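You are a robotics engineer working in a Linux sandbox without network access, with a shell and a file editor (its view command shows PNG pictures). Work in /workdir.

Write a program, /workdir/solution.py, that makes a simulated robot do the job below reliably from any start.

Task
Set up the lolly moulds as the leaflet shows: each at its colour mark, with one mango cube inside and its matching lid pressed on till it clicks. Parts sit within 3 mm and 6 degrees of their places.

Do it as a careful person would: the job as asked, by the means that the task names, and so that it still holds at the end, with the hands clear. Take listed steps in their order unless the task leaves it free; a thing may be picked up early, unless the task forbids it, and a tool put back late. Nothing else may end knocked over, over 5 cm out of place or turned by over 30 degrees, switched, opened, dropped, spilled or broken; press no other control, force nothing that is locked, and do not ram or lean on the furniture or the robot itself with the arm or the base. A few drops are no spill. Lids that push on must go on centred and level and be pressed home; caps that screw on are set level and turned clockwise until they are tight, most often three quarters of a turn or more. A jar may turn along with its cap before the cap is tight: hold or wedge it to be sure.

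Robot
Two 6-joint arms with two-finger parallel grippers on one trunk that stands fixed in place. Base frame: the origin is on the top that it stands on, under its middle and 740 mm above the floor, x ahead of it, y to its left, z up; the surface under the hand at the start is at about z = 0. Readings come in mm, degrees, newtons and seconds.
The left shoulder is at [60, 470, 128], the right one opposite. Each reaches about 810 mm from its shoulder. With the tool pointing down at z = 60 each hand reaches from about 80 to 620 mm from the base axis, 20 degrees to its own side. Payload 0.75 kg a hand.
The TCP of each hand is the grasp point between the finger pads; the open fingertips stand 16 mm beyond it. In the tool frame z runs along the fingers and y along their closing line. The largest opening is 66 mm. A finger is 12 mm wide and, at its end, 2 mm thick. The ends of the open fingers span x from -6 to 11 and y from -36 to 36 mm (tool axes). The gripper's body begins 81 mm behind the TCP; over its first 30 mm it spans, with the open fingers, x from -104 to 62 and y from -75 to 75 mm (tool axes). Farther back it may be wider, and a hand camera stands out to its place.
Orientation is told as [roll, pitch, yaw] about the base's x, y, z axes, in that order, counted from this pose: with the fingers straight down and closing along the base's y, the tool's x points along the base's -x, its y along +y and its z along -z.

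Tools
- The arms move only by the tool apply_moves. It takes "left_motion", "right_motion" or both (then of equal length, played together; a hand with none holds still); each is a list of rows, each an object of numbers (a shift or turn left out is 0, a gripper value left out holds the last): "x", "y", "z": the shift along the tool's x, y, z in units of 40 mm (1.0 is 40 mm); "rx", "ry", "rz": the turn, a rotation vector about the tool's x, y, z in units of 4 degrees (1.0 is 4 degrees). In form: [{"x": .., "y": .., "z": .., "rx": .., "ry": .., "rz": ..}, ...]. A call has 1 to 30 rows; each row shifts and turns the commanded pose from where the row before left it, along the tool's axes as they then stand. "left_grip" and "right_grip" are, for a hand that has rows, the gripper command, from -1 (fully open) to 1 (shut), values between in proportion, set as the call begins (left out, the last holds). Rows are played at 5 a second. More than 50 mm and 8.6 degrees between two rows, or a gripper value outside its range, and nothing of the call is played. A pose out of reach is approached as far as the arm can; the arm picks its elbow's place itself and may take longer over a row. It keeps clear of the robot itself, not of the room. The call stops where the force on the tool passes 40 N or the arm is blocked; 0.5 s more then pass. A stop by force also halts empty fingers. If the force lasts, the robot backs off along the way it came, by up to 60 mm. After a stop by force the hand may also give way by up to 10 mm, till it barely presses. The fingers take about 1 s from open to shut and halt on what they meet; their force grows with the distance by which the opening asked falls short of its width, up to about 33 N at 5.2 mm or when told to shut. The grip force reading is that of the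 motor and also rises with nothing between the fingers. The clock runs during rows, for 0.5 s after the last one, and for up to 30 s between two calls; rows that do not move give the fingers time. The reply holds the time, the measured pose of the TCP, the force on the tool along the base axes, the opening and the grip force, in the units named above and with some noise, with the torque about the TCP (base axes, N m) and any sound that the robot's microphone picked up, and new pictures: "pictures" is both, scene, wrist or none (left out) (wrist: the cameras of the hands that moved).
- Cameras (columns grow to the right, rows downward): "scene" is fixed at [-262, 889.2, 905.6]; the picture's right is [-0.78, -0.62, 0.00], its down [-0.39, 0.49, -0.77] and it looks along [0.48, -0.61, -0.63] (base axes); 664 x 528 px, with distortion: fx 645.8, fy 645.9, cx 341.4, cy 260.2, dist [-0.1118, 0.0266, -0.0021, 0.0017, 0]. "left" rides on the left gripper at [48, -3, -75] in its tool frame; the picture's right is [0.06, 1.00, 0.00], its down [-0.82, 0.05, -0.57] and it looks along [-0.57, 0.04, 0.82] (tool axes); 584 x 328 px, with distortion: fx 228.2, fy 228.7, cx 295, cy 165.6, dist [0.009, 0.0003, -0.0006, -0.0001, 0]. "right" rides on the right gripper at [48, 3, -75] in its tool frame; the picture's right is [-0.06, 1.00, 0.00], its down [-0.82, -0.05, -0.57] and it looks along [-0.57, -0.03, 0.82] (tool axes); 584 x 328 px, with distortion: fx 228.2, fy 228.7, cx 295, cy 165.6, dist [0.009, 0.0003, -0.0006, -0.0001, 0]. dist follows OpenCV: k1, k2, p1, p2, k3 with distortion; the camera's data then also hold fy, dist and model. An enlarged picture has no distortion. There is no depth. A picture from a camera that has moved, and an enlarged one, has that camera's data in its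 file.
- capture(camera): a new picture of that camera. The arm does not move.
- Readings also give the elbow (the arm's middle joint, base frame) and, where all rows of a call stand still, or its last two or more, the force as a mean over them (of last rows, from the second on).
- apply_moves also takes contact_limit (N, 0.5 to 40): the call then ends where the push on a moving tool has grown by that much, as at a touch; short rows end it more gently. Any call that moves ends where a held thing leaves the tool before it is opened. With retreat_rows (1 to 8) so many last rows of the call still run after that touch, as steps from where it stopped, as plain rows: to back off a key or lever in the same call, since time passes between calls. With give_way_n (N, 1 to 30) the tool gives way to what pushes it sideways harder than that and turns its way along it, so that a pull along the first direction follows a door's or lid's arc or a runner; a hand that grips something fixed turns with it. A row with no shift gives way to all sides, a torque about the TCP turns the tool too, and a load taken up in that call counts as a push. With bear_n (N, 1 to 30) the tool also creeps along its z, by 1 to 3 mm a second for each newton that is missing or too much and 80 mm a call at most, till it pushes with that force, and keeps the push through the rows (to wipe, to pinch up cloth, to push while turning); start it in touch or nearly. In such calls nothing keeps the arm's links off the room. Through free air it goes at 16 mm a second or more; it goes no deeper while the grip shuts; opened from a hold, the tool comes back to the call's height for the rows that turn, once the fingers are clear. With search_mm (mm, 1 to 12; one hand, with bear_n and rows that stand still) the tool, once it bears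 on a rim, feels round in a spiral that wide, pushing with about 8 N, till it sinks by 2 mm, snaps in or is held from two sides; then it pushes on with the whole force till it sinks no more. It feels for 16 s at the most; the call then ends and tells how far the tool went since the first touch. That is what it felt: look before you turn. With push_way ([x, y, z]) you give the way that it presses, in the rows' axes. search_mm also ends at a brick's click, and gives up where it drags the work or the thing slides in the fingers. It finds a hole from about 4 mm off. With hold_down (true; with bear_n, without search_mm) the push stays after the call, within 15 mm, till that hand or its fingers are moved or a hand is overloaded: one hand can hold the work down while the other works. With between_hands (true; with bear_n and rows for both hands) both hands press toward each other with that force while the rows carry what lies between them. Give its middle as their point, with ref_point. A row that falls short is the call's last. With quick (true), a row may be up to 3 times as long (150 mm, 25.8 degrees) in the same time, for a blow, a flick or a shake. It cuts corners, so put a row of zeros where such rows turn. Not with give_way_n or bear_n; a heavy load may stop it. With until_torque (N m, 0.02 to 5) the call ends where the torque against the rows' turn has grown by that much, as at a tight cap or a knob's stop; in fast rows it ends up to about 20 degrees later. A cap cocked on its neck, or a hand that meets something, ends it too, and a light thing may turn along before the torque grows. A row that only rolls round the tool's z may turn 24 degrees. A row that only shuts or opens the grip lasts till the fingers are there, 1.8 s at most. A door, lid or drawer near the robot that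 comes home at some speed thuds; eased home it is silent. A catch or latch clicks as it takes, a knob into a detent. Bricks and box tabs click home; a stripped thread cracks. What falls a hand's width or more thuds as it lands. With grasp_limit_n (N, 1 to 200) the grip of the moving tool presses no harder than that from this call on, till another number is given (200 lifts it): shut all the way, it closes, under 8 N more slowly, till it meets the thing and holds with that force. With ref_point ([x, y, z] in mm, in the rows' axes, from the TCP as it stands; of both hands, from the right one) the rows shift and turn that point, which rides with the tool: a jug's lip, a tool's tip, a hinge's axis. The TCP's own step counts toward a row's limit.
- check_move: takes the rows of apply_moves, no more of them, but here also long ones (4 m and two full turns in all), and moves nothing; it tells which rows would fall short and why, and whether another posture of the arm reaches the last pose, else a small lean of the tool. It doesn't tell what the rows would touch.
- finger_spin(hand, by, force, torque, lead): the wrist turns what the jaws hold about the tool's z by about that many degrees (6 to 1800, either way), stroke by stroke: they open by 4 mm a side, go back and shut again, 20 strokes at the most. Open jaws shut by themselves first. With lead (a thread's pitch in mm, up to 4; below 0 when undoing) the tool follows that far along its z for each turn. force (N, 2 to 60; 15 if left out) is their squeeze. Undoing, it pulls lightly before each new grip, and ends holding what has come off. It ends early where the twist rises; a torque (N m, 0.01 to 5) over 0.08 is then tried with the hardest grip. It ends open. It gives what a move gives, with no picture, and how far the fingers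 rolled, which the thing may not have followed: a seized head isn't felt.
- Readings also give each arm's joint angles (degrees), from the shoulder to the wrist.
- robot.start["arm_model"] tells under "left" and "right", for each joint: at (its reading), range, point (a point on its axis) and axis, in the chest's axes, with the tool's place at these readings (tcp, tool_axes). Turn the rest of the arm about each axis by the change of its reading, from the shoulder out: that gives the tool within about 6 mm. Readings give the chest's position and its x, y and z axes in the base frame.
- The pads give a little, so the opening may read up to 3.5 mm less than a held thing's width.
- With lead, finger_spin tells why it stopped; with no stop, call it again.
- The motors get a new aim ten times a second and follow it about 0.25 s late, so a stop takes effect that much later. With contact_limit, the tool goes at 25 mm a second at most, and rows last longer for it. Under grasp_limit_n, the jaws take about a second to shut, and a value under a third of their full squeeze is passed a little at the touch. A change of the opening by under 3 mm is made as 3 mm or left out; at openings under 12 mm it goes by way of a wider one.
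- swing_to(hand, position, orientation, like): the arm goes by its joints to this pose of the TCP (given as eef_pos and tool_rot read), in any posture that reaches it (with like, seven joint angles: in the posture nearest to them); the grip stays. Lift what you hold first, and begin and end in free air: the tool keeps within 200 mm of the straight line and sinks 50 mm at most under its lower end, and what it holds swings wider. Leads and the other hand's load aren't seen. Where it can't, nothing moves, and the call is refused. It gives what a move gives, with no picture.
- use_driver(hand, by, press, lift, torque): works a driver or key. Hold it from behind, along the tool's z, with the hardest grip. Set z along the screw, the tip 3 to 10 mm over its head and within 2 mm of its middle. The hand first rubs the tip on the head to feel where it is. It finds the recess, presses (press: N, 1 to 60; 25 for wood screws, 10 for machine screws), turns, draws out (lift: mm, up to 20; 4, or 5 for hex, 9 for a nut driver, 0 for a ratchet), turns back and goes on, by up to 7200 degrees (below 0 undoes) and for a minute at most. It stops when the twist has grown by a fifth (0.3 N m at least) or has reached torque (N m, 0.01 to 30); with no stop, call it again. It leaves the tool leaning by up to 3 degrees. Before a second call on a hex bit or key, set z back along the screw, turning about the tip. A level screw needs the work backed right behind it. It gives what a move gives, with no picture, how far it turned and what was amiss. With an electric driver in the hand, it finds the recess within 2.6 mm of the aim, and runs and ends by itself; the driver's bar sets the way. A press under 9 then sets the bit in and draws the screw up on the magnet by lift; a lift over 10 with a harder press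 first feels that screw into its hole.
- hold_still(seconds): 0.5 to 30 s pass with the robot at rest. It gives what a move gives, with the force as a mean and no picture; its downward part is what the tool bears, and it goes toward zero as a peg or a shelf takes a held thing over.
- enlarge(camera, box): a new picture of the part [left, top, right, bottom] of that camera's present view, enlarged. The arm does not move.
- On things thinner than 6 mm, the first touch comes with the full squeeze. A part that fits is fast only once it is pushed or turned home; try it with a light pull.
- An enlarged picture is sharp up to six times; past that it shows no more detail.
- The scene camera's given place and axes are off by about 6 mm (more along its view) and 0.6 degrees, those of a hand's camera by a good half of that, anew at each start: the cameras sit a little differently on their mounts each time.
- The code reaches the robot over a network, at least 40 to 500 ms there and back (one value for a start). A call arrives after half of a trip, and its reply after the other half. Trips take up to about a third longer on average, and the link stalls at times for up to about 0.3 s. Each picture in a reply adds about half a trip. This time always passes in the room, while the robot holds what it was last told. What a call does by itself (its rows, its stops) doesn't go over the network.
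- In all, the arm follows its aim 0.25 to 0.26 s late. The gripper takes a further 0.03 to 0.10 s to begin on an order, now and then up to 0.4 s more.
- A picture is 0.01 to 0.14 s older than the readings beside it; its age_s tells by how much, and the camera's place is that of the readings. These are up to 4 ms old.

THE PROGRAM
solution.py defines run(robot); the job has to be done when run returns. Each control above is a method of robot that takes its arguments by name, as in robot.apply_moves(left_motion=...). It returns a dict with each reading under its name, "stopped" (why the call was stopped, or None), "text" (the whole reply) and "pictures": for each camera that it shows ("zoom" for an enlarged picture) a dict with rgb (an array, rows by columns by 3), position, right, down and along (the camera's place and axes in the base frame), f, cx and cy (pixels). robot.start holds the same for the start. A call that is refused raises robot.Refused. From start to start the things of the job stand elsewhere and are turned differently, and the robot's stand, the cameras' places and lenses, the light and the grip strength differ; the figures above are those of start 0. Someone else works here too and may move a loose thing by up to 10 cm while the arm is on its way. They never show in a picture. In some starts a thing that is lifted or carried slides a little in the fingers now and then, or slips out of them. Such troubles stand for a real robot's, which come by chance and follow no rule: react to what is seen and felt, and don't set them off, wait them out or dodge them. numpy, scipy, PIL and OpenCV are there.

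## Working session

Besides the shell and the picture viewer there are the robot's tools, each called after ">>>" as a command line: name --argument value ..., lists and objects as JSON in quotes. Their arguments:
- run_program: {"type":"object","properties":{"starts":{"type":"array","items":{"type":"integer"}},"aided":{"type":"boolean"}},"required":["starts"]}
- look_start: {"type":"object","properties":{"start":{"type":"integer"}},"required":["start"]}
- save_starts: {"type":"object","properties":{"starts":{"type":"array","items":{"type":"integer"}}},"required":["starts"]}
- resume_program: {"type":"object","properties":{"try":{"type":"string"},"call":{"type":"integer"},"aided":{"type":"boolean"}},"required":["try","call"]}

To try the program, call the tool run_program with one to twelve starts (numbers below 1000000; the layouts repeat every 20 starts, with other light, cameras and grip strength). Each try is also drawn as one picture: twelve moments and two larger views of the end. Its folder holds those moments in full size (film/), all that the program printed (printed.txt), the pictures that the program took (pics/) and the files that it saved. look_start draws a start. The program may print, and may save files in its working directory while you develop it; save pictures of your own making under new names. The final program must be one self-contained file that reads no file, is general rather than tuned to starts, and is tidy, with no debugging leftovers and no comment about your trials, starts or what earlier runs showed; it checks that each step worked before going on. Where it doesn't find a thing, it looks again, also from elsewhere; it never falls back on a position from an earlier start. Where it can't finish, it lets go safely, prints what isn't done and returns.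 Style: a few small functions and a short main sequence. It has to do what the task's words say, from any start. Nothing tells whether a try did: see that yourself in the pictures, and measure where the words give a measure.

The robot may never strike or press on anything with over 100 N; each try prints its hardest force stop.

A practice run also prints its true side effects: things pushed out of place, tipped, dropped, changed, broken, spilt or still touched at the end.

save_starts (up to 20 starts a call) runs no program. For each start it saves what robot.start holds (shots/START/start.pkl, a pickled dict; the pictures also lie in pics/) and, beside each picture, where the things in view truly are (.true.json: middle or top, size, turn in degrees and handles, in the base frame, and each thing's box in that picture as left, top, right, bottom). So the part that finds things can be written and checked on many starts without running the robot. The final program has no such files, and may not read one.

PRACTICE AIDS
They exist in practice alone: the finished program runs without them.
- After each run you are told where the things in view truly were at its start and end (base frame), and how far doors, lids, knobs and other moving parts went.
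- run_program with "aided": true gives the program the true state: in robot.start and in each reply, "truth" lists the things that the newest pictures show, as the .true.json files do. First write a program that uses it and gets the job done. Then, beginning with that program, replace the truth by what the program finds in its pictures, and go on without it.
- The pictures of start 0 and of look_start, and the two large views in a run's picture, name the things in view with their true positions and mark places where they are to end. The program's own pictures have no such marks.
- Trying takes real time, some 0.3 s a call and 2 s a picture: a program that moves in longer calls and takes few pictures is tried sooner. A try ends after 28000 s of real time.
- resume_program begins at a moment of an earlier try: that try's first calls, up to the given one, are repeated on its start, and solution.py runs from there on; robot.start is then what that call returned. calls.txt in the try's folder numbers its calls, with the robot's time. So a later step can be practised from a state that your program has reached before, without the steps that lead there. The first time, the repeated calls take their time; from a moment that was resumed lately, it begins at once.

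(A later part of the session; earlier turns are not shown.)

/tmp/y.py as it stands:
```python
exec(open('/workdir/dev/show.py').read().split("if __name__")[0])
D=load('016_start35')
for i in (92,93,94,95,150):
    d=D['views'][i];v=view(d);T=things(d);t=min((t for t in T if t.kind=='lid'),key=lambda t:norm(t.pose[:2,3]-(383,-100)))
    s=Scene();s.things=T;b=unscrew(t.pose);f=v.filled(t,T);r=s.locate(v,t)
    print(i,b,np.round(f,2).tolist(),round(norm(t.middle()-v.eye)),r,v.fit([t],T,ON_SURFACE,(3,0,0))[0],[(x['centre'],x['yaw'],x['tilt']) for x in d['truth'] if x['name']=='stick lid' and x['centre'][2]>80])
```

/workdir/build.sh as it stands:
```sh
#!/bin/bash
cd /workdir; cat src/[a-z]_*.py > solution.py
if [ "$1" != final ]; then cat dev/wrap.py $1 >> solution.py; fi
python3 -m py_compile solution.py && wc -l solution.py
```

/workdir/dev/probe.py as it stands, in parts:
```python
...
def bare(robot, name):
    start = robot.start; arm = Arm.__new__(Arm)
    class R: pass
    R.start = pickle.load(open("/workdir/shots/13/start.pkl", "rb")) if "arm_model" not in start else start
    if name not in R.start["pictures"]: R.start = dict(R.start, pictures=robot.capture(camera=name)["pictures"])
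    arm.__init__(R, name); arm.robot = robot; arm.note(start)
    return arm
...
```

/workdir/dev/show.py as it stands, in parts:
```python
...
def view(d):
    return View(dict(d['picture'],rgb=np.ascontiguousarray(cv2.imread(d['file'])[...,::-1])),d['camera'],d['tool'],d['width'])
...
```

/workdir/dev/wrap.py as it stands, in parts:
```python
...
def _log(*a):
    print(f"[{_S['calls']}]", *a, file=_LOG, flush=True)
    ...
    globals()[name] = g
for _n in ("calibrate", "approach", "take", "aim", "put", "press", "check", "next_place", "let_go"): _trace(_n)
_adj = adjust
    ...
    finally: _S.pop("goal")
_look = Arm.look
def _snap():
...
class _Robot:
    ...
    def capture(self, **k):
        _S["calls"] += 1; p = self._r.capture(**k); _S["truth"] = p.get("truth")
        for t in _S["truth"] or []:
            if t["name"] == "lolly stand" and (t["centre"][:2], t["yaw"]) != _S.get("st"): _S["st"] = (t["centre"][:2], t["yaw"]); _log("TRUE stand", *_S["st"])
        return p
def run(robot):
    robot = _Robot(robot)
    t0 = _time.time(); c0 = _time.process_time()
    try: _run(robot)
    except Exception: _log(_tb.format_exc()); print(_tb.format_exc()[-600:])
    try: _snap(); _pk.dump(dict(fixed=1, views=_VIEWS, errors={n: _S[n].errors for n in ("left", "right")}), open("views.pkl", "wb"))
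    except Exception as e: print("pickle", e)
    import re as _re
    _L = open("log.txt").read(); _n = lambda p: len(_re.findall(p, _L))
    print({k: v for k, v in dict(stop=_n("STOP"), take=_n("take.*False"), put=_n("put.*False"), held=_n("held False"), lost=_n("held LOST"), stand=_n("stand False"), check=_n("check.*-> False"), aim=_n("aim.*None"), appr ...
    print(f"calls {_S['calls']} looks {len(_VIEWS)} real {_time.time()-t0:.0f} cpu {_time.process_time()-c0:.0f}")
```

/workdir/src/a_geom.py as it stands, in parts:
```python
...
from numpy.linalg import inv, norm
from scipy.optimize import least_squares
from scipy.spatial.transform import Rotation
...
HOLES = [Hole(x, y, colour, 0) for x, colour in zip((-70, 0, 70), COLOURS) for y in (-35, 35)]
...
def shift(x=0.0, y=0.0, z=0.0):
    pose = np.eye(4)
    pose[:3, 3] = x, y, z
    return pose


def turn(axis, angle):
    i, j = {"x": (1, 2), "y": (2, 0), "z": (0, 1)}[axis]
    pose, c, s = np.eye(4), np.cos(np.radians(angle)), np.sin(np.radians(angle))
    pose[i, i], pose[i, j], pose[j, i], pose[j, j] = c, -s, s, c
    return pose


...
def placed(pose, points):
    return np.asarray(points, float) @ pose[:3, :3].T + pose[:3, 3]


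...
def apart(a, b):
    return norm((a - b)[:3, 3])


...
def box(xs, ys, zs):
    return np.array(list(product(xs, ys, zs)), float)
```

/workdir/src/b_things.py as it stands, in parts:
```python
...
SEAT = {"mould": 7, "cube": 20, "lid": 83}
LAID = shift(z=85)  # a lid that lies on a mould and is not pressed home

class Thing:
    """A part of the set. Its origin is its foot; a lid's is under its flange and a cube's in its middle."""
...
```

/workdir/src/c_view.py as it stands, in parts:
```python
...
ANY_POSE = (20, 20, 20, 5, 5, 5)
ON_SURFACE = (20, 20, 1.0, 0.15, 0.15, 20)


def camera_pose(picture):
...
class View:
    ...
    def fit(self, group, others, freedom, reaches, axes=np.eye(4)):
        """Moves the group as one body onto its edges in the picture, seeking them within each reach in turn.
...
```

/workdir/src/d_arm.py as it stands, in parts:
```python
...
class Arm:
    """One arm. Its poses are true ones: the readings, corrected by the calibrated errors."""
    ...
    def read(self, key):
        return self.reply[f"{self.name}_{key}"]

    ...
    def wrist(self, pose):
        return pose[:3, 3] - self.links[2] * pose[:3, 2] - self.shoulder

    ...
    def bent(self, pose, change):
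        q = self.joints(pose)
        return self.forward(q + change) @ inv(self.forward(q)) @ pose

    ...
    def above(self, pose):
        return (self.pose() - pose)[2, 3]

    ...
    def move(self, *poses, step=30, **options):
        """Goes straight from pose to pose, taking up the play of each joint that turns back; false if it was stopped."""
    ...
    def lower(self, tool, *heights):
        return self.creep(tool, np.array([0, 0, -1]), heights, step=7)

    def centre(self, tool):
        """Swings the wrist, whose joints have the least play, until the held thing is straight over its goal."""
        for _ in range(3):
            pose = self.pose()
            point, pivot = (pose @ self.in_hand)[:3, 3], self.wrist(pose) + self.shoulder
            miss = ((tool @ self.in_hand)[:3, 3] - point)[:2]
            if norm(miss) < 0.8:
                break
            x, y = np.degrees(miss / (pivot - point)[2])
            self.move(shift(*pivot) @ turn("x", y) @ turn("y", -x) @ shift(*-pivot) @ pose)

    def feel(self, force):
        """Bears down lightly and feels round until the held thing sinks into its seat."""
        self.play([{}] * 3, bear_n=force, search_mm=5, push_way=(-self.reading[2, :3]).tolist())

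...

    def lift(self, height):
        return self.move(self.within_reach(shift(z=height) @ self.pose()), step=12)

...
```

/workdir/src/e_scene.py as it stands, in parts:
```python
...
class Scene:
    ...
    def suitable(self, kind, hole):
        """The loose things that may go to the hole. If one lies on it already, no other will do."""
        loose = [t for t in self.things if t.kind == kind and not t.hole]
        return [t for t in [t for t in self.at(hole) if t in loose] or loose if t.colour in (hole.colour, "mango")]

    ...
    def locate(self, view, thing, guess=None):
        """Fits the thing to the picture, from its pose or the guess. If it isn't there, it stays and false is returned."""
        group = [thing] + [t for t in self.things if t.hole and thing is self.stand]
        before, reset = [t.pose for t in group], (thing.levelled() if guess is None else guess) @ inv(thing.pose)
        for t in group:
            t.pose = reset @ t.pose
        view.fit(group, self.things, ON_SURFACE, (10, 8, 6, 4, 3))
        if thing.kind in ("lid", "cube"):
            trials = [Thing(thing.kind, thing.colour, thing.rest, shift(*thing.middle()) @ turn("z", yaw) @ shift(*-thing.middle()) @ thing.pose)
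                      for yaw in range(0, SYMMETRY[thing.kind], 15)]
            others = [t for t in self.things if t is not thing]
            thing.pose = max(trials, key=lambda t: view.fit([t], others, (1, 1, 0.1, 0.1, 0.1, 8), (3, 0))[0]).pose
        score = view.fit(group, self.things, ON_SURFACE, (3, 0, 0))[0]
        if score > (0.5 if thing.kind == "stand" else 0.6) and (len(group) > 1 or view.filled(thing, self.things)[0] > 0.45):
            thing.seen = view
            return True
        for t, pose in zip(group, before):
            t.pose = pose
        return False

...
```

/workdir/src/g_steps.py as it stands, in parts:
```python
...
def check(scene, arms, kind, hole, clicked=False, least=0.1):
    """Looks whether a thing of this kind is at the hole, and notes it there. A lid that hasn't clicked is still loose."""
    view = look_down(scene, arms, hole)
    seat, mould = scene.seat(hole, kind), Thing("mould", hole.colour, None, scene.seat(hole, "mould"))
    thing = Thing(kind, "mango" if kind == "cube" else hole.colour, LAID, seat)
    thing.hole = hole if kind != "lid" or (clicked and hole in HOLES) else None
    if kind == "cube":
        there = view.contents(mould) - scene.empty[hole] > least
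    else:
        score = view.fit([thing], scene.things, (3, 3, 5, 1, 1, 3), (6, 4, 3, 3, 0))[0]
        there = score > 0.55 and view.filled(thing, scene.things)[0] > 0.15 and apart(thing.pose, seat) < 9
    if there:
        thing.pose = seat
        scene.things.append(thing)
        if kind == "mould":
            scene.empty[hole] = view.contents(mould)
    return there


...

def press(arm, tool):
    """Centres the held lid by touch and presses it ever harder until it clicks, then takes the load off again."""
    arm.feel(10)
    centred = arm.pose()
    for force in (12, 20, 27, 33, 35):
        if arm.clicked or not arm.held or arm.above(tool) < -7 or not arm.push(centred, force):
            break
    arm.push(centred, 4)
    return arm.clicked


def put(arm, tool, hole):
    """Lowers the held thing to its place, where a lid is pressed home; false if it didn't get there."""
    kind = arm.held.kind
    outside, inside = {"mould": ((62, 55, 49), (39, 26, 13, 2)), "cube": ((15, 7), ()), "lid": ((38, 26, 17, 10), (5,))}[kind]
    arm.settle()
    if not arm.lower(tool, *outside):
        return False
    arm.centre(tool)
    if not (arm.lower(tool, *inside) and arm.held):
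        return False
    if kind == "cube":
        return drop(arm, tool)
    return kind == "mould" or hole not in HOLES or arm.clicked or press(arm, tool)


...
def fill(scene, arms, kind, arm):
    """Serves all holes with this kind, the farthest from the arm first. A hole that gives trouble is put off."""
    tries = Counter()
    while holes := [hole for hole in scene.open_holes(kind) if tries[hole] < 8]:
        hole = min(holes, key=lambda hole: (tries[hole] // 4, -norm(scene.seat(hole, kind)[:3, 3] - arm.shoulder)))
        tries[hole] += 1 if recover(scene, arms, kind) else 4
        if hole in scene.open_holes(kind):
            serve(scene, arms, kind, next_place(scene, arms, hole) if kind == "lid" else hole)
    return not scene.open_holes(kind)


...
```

View /tmp/z.png

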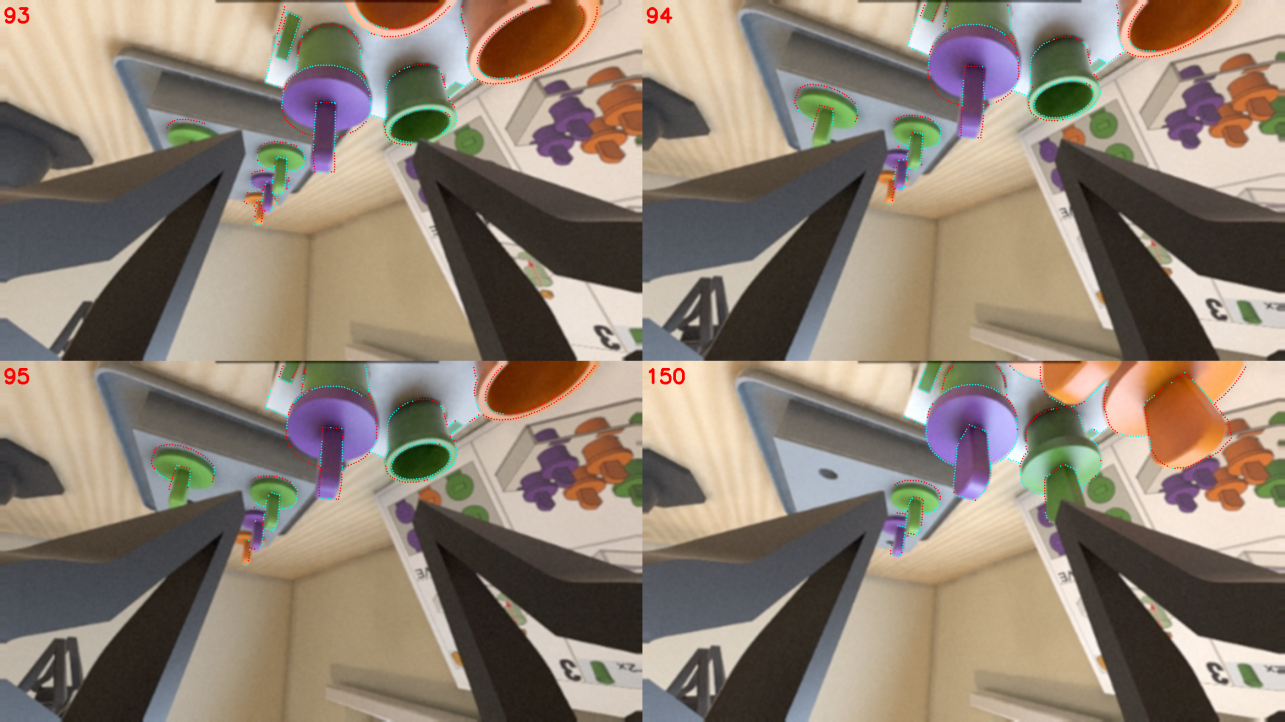

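```bash
cd /workdir && python3 - <<'EOF'
def sub(f,a,b):
    s=open(f).read(); assert s.count(a)==1,(f,a,s.count(a)); open(f,'w').write(s.replace(a,b))
f='src/d_arm.py'
s=open(f).read()
a=s.index('    def centre(self');b=s.index('    def lift(self')
s=s[:a]+'''    def offset(self, tool):
        """How far the held thing is from where it would be with the tool at this pose."""
        return ((self.pose() - tool) @ self.in_hand)[:3, 3]

    def centre(self, tool):
        """Swings the wrist, whose joints have the least play, until the held thing is straight over its goal."""
        for _ in range(3):
            pose, miss = self.pose(), self.offset(tool)[:2]
            if norm(miss) < 0.6:
                break
            pivot = self.wrist(pose) + self.shoulder
            x, y = np.degrees(miss / (placed(pose, self.in_hand[:3, 3]) - pivot)[2])
            self.move(shift(*pivot) @ turn("x", y) @ turn("y", -x) @ shift(*-pivot) @ pose)

    def touch(self, tool):
        """Sinks in small steps until the held thing bears lightly on something."""
        for _ in range(8):
            if self.clicked or self.read("ft_force")[2] > 8.5:
                break
            self.move(shift(z=self.above(tool) - 2.2) @ tool, step=3)

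    def push(self, force):
        """Aims past the pose by as much as the joints bend when the held thing presses straight down with the force."""
        pose = self.pose()
        levers = np.degrees([((self.bent(pose, joint) - pose) @ self.in_hand)[2, 3] for joint in np.eye(6)]) / 1000
        return self.move(self.bent(pose, (self.read("ft_force")[2] - force) * levers / self.STIFFNESS), step=5)

'''+s[b:]
open(f,'w').write(s)
f='src/g_steps.py'
s=open(f).read()
a=s.index('def press(arm');b=s.index('def put(')
s=s[:a]+'''def feel(arm, tool):
    """Touches the held lid down, each time where its seat most likely is, until it sinks over the mould's rim."""
    steps = np.arange(-6, 6.1, 0.3)
    seats, goal, drifts = box(steps, steps, steps), tool, []
    belief = (1 + (norm(seats, axis=1) / 3) ** 2) ** -4
    for _ in range(30):
        arm.touch(goal)
        spot = arm.offset(tool)
        fits = 0.9 * np.exp(-(norm((seats - spot)[:, :2], axis=1) / 1.2) ** 4)
        sunk, on_rim = (chance * (np.exp(-(spot[2] - seats[:, 2] - height) ** 2) + 0.002) for chance, height in ((fits, 0), (1 - fits, RIM)))
        if arm.clicked or not arm.held or belief @ sunk > belief @ on_rim:
            return arm.held is not None
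        belief *= sunk + on_rim
        drifts.append(arm.offset(goal) * (1, 1, 0))
        likeliest = seats[gaussian_filter(belief.reshape([len(steps)] * 3), 2).argmax()]
        goal = shift(*(likeliest - np.sum(drifts, 0) / (len(drifts) + 1))) @ tool
        arm.lower(goal, 16, 11.5, 8)
        arm.centre(goal)
    return False


def press(arm, tool):
    """Presses the held lid ever harder until it clicks, then takes the load off again."""
    for force in (14, 21, 27, 32, 35):
        if arm.clicked or arm.above(tool) < -8 or not arm.push(force):
            break
    arm.push(4)
    return arm.clicked


'''+s[b:]
s=s.replace('''"lid": ((38, 26, 17, 10), (5,))}[kind]''','''"lid": ((38, 26, 17, 10), ())}[kind]''')
s=s.replace('''    return kind == "mould" or hole not in HOLES or arm.clicked or press(arm, tool)
''','''    if kind == "lid":
        return feel(arm, tool) and press(arm, tool) if hole in HOLES else arm.lower(tool, 5)
    return True
''')
s=s.replace('''view.fit([thing], scene.things, (3, 3, 5, 1, 1, 3), (6, 4, 3, 3, 0))[0]''','''view.fit([thing], scene.things, (6, 6, 5, 1, 1, 3), (12, 8, 6, 4, 3, 0))[0]''')
s=s.replace('''apart(thing.pose, seat) < 9
    if there:
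        thing.pose = seat
''','''apart(thing.pose, seat) < 16
    if there:
        thing.pose = seat if thing.hole else shift(*(thing.pose - seat)[:2, 3]) @ seat
''')
s=s.replace('''key=lambda hole: (tries[hole] // 4, -norm(''','''key=lambda hole: (not scene.suitable(kind, hole), tries[hole] // 4, -norm(''')
open(f,'w').write(s)
sub('src/a_geom.py','from scipy.optimize','from scipy.ndimage import gaussian_filter\nfrom scipy.optimize')
sub('src/b_things.py','LAID = shift(z=85)','RIM = 3.9  # how much higher a lid lies on the mould\'s rim than in its seat\nLAID = shift(z=85)')
sub('src/c_view.py','ON_SURFACE = (20, 20, 1.0, 0.15, 0.15, 20)\n','ON_SURFACE = (20, 20, 1.0, 0.15, 0.15, 20)\nON_MOULD = (20, 20, 1.0, 3, 3, 20)\n')
sub('src/e_scene.py','''        view.fit(group, self.things, ON_SURFACE, (10, 8, 6, 4, 3))''','''        freedom = ON_MOULD if thing.rest is LAID else ON_SURFACE
        view.fit(group, self.things, freedom, (10, 8, 6, 4, 3))''')
sub('src/e_scene.py','view.fit(group, self.things, ON_SURFACE, (3, 0, 0))','view.fit(group, self.things, freedom, (3, 0, 0))')
EOF
sed -i 's/b=unscrew(t.pose);/t.rest=LAID;b=unscrew(t.pose);/; s/,r,v.fit(\[t\],T,ON_SURFACE/,r,unscrew(t.pose),round(lean(t.pose),1),v.fit([t],T,ON_MOULD/' /tmp/y.py; python3 /tmp/y.py | cut -c1-200
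grep -hE " d\[.* (2[3-9]|1[5-9])\.[0-9]\] r.* w1[01]\." runs/01[46]*/log.txt | sed -E 's/.*F\[([^]]*)\].*/\1/' | python3 -c "
import sys,numpy as np
a=np.array([l.split() for l in sys.stdin],float);print(len(a),np.percentile(a[:,2],[0,5,25,50,75,95,99,100]).round(1))"
cat > dev/probe2.py <<'EOF'
def run(robot):
    arm = bare(robot, "right"); arm.in_hand = shift(4, 0, 34) @ turn("y", 180); arm.held = Thing("lid", "purple", LAID)
    goal = shift(-1.8, 2.3, -5.2) @ arm.pose(); rng = np.random.default_rng(1); log = open("probe.txt", "w")
    def truth():
        T = robot.capture(camera="right")["truth"]
        lid = [t for t in T if t["name"] == "stick lid" and t["centre"][2] > 80][0]
        m = [t for t in T if t["name"] == "lolly stand"]
        return f"lid {lid['centre']} t{lid['tilt']} y{lid['yaw']} stand {m and m[0]['centre'][:2]}"
    spots = []; _t = Arm.touch
    def touch(self, tool):
        a = (tool - goal)[:2, 3]; _t(self, tool); spots.append(f"{a}>{self.offset(goal)}F{self.read('ft_force')[2]:.0f}")
    Arm.touch = touch
    for k in range(14):
        e = rng.normal(0, 1.3, 3); off = shift(*e) @ goal; spots.clear()
        arm.lower(off, 26, 17, 10); arm.centre(off); r = feel(arm, off)
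        print(k, e, r, len(spots), truth(), *spots[:2], "...", *spots[2:][-1:], file=log, flush=True)
        if arm.clicked: break
EOF
cat src/[a-z]_*.py dev/probe.py dev/probe2.py > solution.py
```

```text
92 [382.1 -94.7  82.9   0.6   0.1 116.2] [0.95, 1.02] 153 True [382.1 -96.3  84.6   4.7  -7.8 117.1] 7.6 0.974025974025974 []
93 [383.5 -99.9  85.6  -0.   -0.1 120.8] [0.9, 0.9] 161 True [383.1 -97.6  84.4   6.7  -8.1 119.7] 8.7 0.8918918918918919 []
94 [383.5 -99.9  85.6  -0.   -0.1 120.8] [0.86, 0.92] 164 True [383.4 -97.7  84.    6.8  -7.9 115.7] 8.7 0.9235668789808917 []
95 [383.5 -99.9  85.6  -0.   -0.1 120.8] [0.86, 0.92] 165 True [383.4 -97.6  84.1   6.9  -7.8 116.3] 8.7 0.9423076923076923 []
150 [382.  -98.1  83.2   0.1  -0.   98.5] [0.76, 0.96] 162 True [381.6 -97.6  83.3   1.9  -0.5  98.5] 1.8 0.8397435897435898 [([455.0, -88.0, 89.0], -85.0, 0), ([379.0, -25.0, 89.0], -84.0, 0)]
323 [-3.8  0.8  2.3  3.3  4.1  4.7  5.   5.6]
```

>>> resume_program --try "014_start33" --call 527 --aided true

```text
start 33: the program ran to its end; ended at 1686 s after 670 calls; force stops 0; side effects: lolly lid is still touched; picture: runs/019_start33/film.png
truly, at the start (base frame, mm): lolly stand middle [280.0, -102.0, 26.0], turned 133.0 degrees; lolly mould middle [351.0, 217.0, 45.0], turned -73.0 degrees; mango cube middle [200.0, 285.0, 17.0], turned -90.0 degrees; lolly mould middle [418.0, 230.0, 45.0], turned -90.0 degrees; mango cube middle [242.0, 285.0, 17.0], turned -90.0 degrees; lolly mould middle [333.0, 150.0, 45.0], turned -90.0 degrees; mango cube middle [200.0, 230.0, 17.0], turned -90.0 degrees; lolly mould middle [407.0, 143.0, 45.0], turned 163.0 degrees; mango cube middle [242.0, 230.0, 17.0], turned -90.0 degrees; lolly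 mould middle [333.0, 310.0, 45.0], turned -90.0 degrees; mango cube middle [200.0, 175.0, 17.0], turned -90.0 degrees; mango cube middle [242.0, 175.0, 17.0], turned -90.0 degrees; stick lid middle [341.0, -317.0, 55.0], turned -88.0 degrees; stick lid middle [251.0, -320.0, 55.0], turned -88.0 degrees; stick lid middle [347.0, -477.0, 55.0], turned -88.0 degrees; stick lid middle [257.0, -480.0, 55.0], turned -88.0 degrees
truly, at the end (base frame, mm): lolly stand middle [280.0, -102.0, 26.0], turned 133.0 degrees; lolly mould middle [301.0, -178.0, 48.0], turned -124.0 degrees; lolly mould middle [353.0, -130.0, 48.0], turned -151.0 degrees; lolly mould middle [255.0, -126.0, 48.0], turned -120.0 degrees; lolly mould middle [306.0, -77.0, 48.0], turned 131.0 degrees; lolly mould middle [208.0, -74.0, 48.0], turned -139.0 degrees; stick lid middle [341.0, -317.0, 55.0], turned -88.0 degrees; stick lid middle [251.0, -320.0, 55.0], turned -88.0 degrees; stick lid middle [347.0, -477.0, 55.0], turned -88.0 degrees; stick lid middle [257.0, -480.0, 55.0], turned -88.0 degrees; stick lid middle [344.0, -397.0, 55.0], turned -88.0 degrees; stick lid middle [259.0, -26.0, 89.0], turned -46.0 degrees; napkin middle [301.0, 557.0, 18.0], its own corners [[265.0, 511.0, 1.0], [216.0, 579.0, 15.0], [330.0, 658.0, 1.0], [417.0, 447.0, 1.0]], 32% lying open; fruit dish middle [221.0, 230.0, 10.0], turned -90.0 degrees; lolly mould tray middle [313.0, 230.0, 8.0], turned -90.0 degrees; lolly leaflet middle [594.0, -79.0, 133.0], turned -90.0 degrees
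```

```bash
cd /workdir; cat runs/019*/probe.txt | sed -E 's/\.0([],])/\1/g; s/  +/ /g; s/, /,/g; s/\[ /[/g'
```

```text
0 [0.4 1.1 0.4] True 7 lid [259,-25,90] t1 y-47.0 stand [280,-102] [0.4 1.1]>[1.2 1.5 4.5]F10 [-0.5 0.5]>[-0.5 0.4 3.9]F12 ... [1.8 0.1]>[0.4 0.8 0.5]F14
1 [-1.7 1.2 0.6] True 3 lid [258,-25,90] t1 y-47.0 stand [280,-102] [-1.7 1.2]>[-2.4 1.5 4.1]F12 [-0.8 0.7]>[-1.6 1.8 4.4]F10 ... [-0.6 -0.2]>[-0.9 0.7 0.7]F13
2 [-0.7 0.8 0.5] True 1 lid [258,-24,90] t1 y-46.0 stand [280,-102] [-0.7 0.8]>[-0.6 1.5 0.8]F11 ...
3 [0.4 0. 0.7] True 14 lid [259,-26,89] t0 y-46.0 stand [280,-102] [0.4 0. ]>[-1.6 0.6 4.4]F10 [1.4 -0.2]>[1.2 1.5 4.8]F10 ... [1.3 -1.4]>[0.7 -0.3 0.3]F11
4 [-1. -0.2 -0.6] True 1 lid [258,-25,89] t0 y-47.0 stand [280,-102] [-1. -0.2]>[-0.6 0.3 0.3]F13 ...
5 [0.8 0.1 -0.4] True 2 lid [259,-26,89] t0 y-46.0 stand [280,-102] [0.8 0.1]>[0.8 0.6 4.5]F13 [0.8 -1.1]>[0.4 -0.2 0.2]F12 ...
6 [-1. -0.3 0. ] True 1 lid [258,-26,89] t0 y-46.0 stand [280,-102] [-1. -0.3]>[-1.1 -0.4 0.3]F8 ...
7 [-0.4 1.7 1.3] True 1 lid [259,-25,90] t0 y-47.0 stand [280,-102] [-0.4 1.7]>[-0. 0.8 0.4]F6 ...
8 [-3.5 -2.5 -0.2] True 14 lid [258,-28,89] t1 y-46.0 stand [280,-102] [-3.5 -2.5]>[-2.4 -1.5 3.7]F11 [-4.4 -3.3]>[-2.9 -1.6 4.1]F11 ... [-1.3 -3.2]>[-0.9 -2.3 -0.1]F9
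9 [-0.5 0.3 0.3] True 1 lid [259,-25,89] t1 y-46.0 stand [280,-102] [-0.5 0.3]>[-0.1 0.8 -0.2]F13 ...
10 [2.8 -1.4 -0.5] True 10 lid [260,-25,90] t1 y-46.0 stand [280,-102] [2.8 -1.4]>[0.9 0.6 3.9]F11 [3.7 -2.5]>[4.3 -2. 4.3]F9 ... [2.7 -0.9]>[1.8 0.9 0.5]F11
11 [2.7 0.8 0.9] True 5 lid [259,-25,89] t0 y-46.0 stand [280,-102] [2.7 0.8]>[1.8 1.4 3.8]F11 [3.7 0.3]>[3.6 0.8 3.7]F11 ... [1. -0.1]>[0.7 0.1 -0.1]F10
12 [-0.7 -2.1 0.2] True 3 lid [257,-28,90] t1 y-46.0 stand [280,-102] [-0.7 -2.1]>[-0. -1.4 3.3]F10 [-1.3 -3.1]>[-0.5 -1.7 3.3]F11 ... [-1.4 -3.8]>[-1.4 -3.1 -0.1]F11
13 [0.1 -1.6 -0.9] True 1 lid [259,-26,89] t1 y-46.0 stand [280,-102] [0.1 -1.6]>[0. -0.6 -0.3]F12 ...
```

```bash
cd /workdir && python3 - <<'EOF'
s=open('dev/wrap.py').read()
s=s.replace('"put", "press", "check"','"put", "press", "feel", "drop", "check"')
s=s.replace('''_look = Arm.look''','''_touch = Arm.touch
def _touchw(self, tool): _touch(self, tool); _log("touched", self.offset(_S["goal"]), self.read("ft_force")[2])
Arm.touch = _touchw
_look = Arm.look''')
s=s.replace('''search=_n("search") - 3,''','''touch=_n("touched"), press=_n("press.*False"),''')
open('dev/wrap.py','w').write(s)
EOF
./build.sh
```

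```text
1116 solution.py
```

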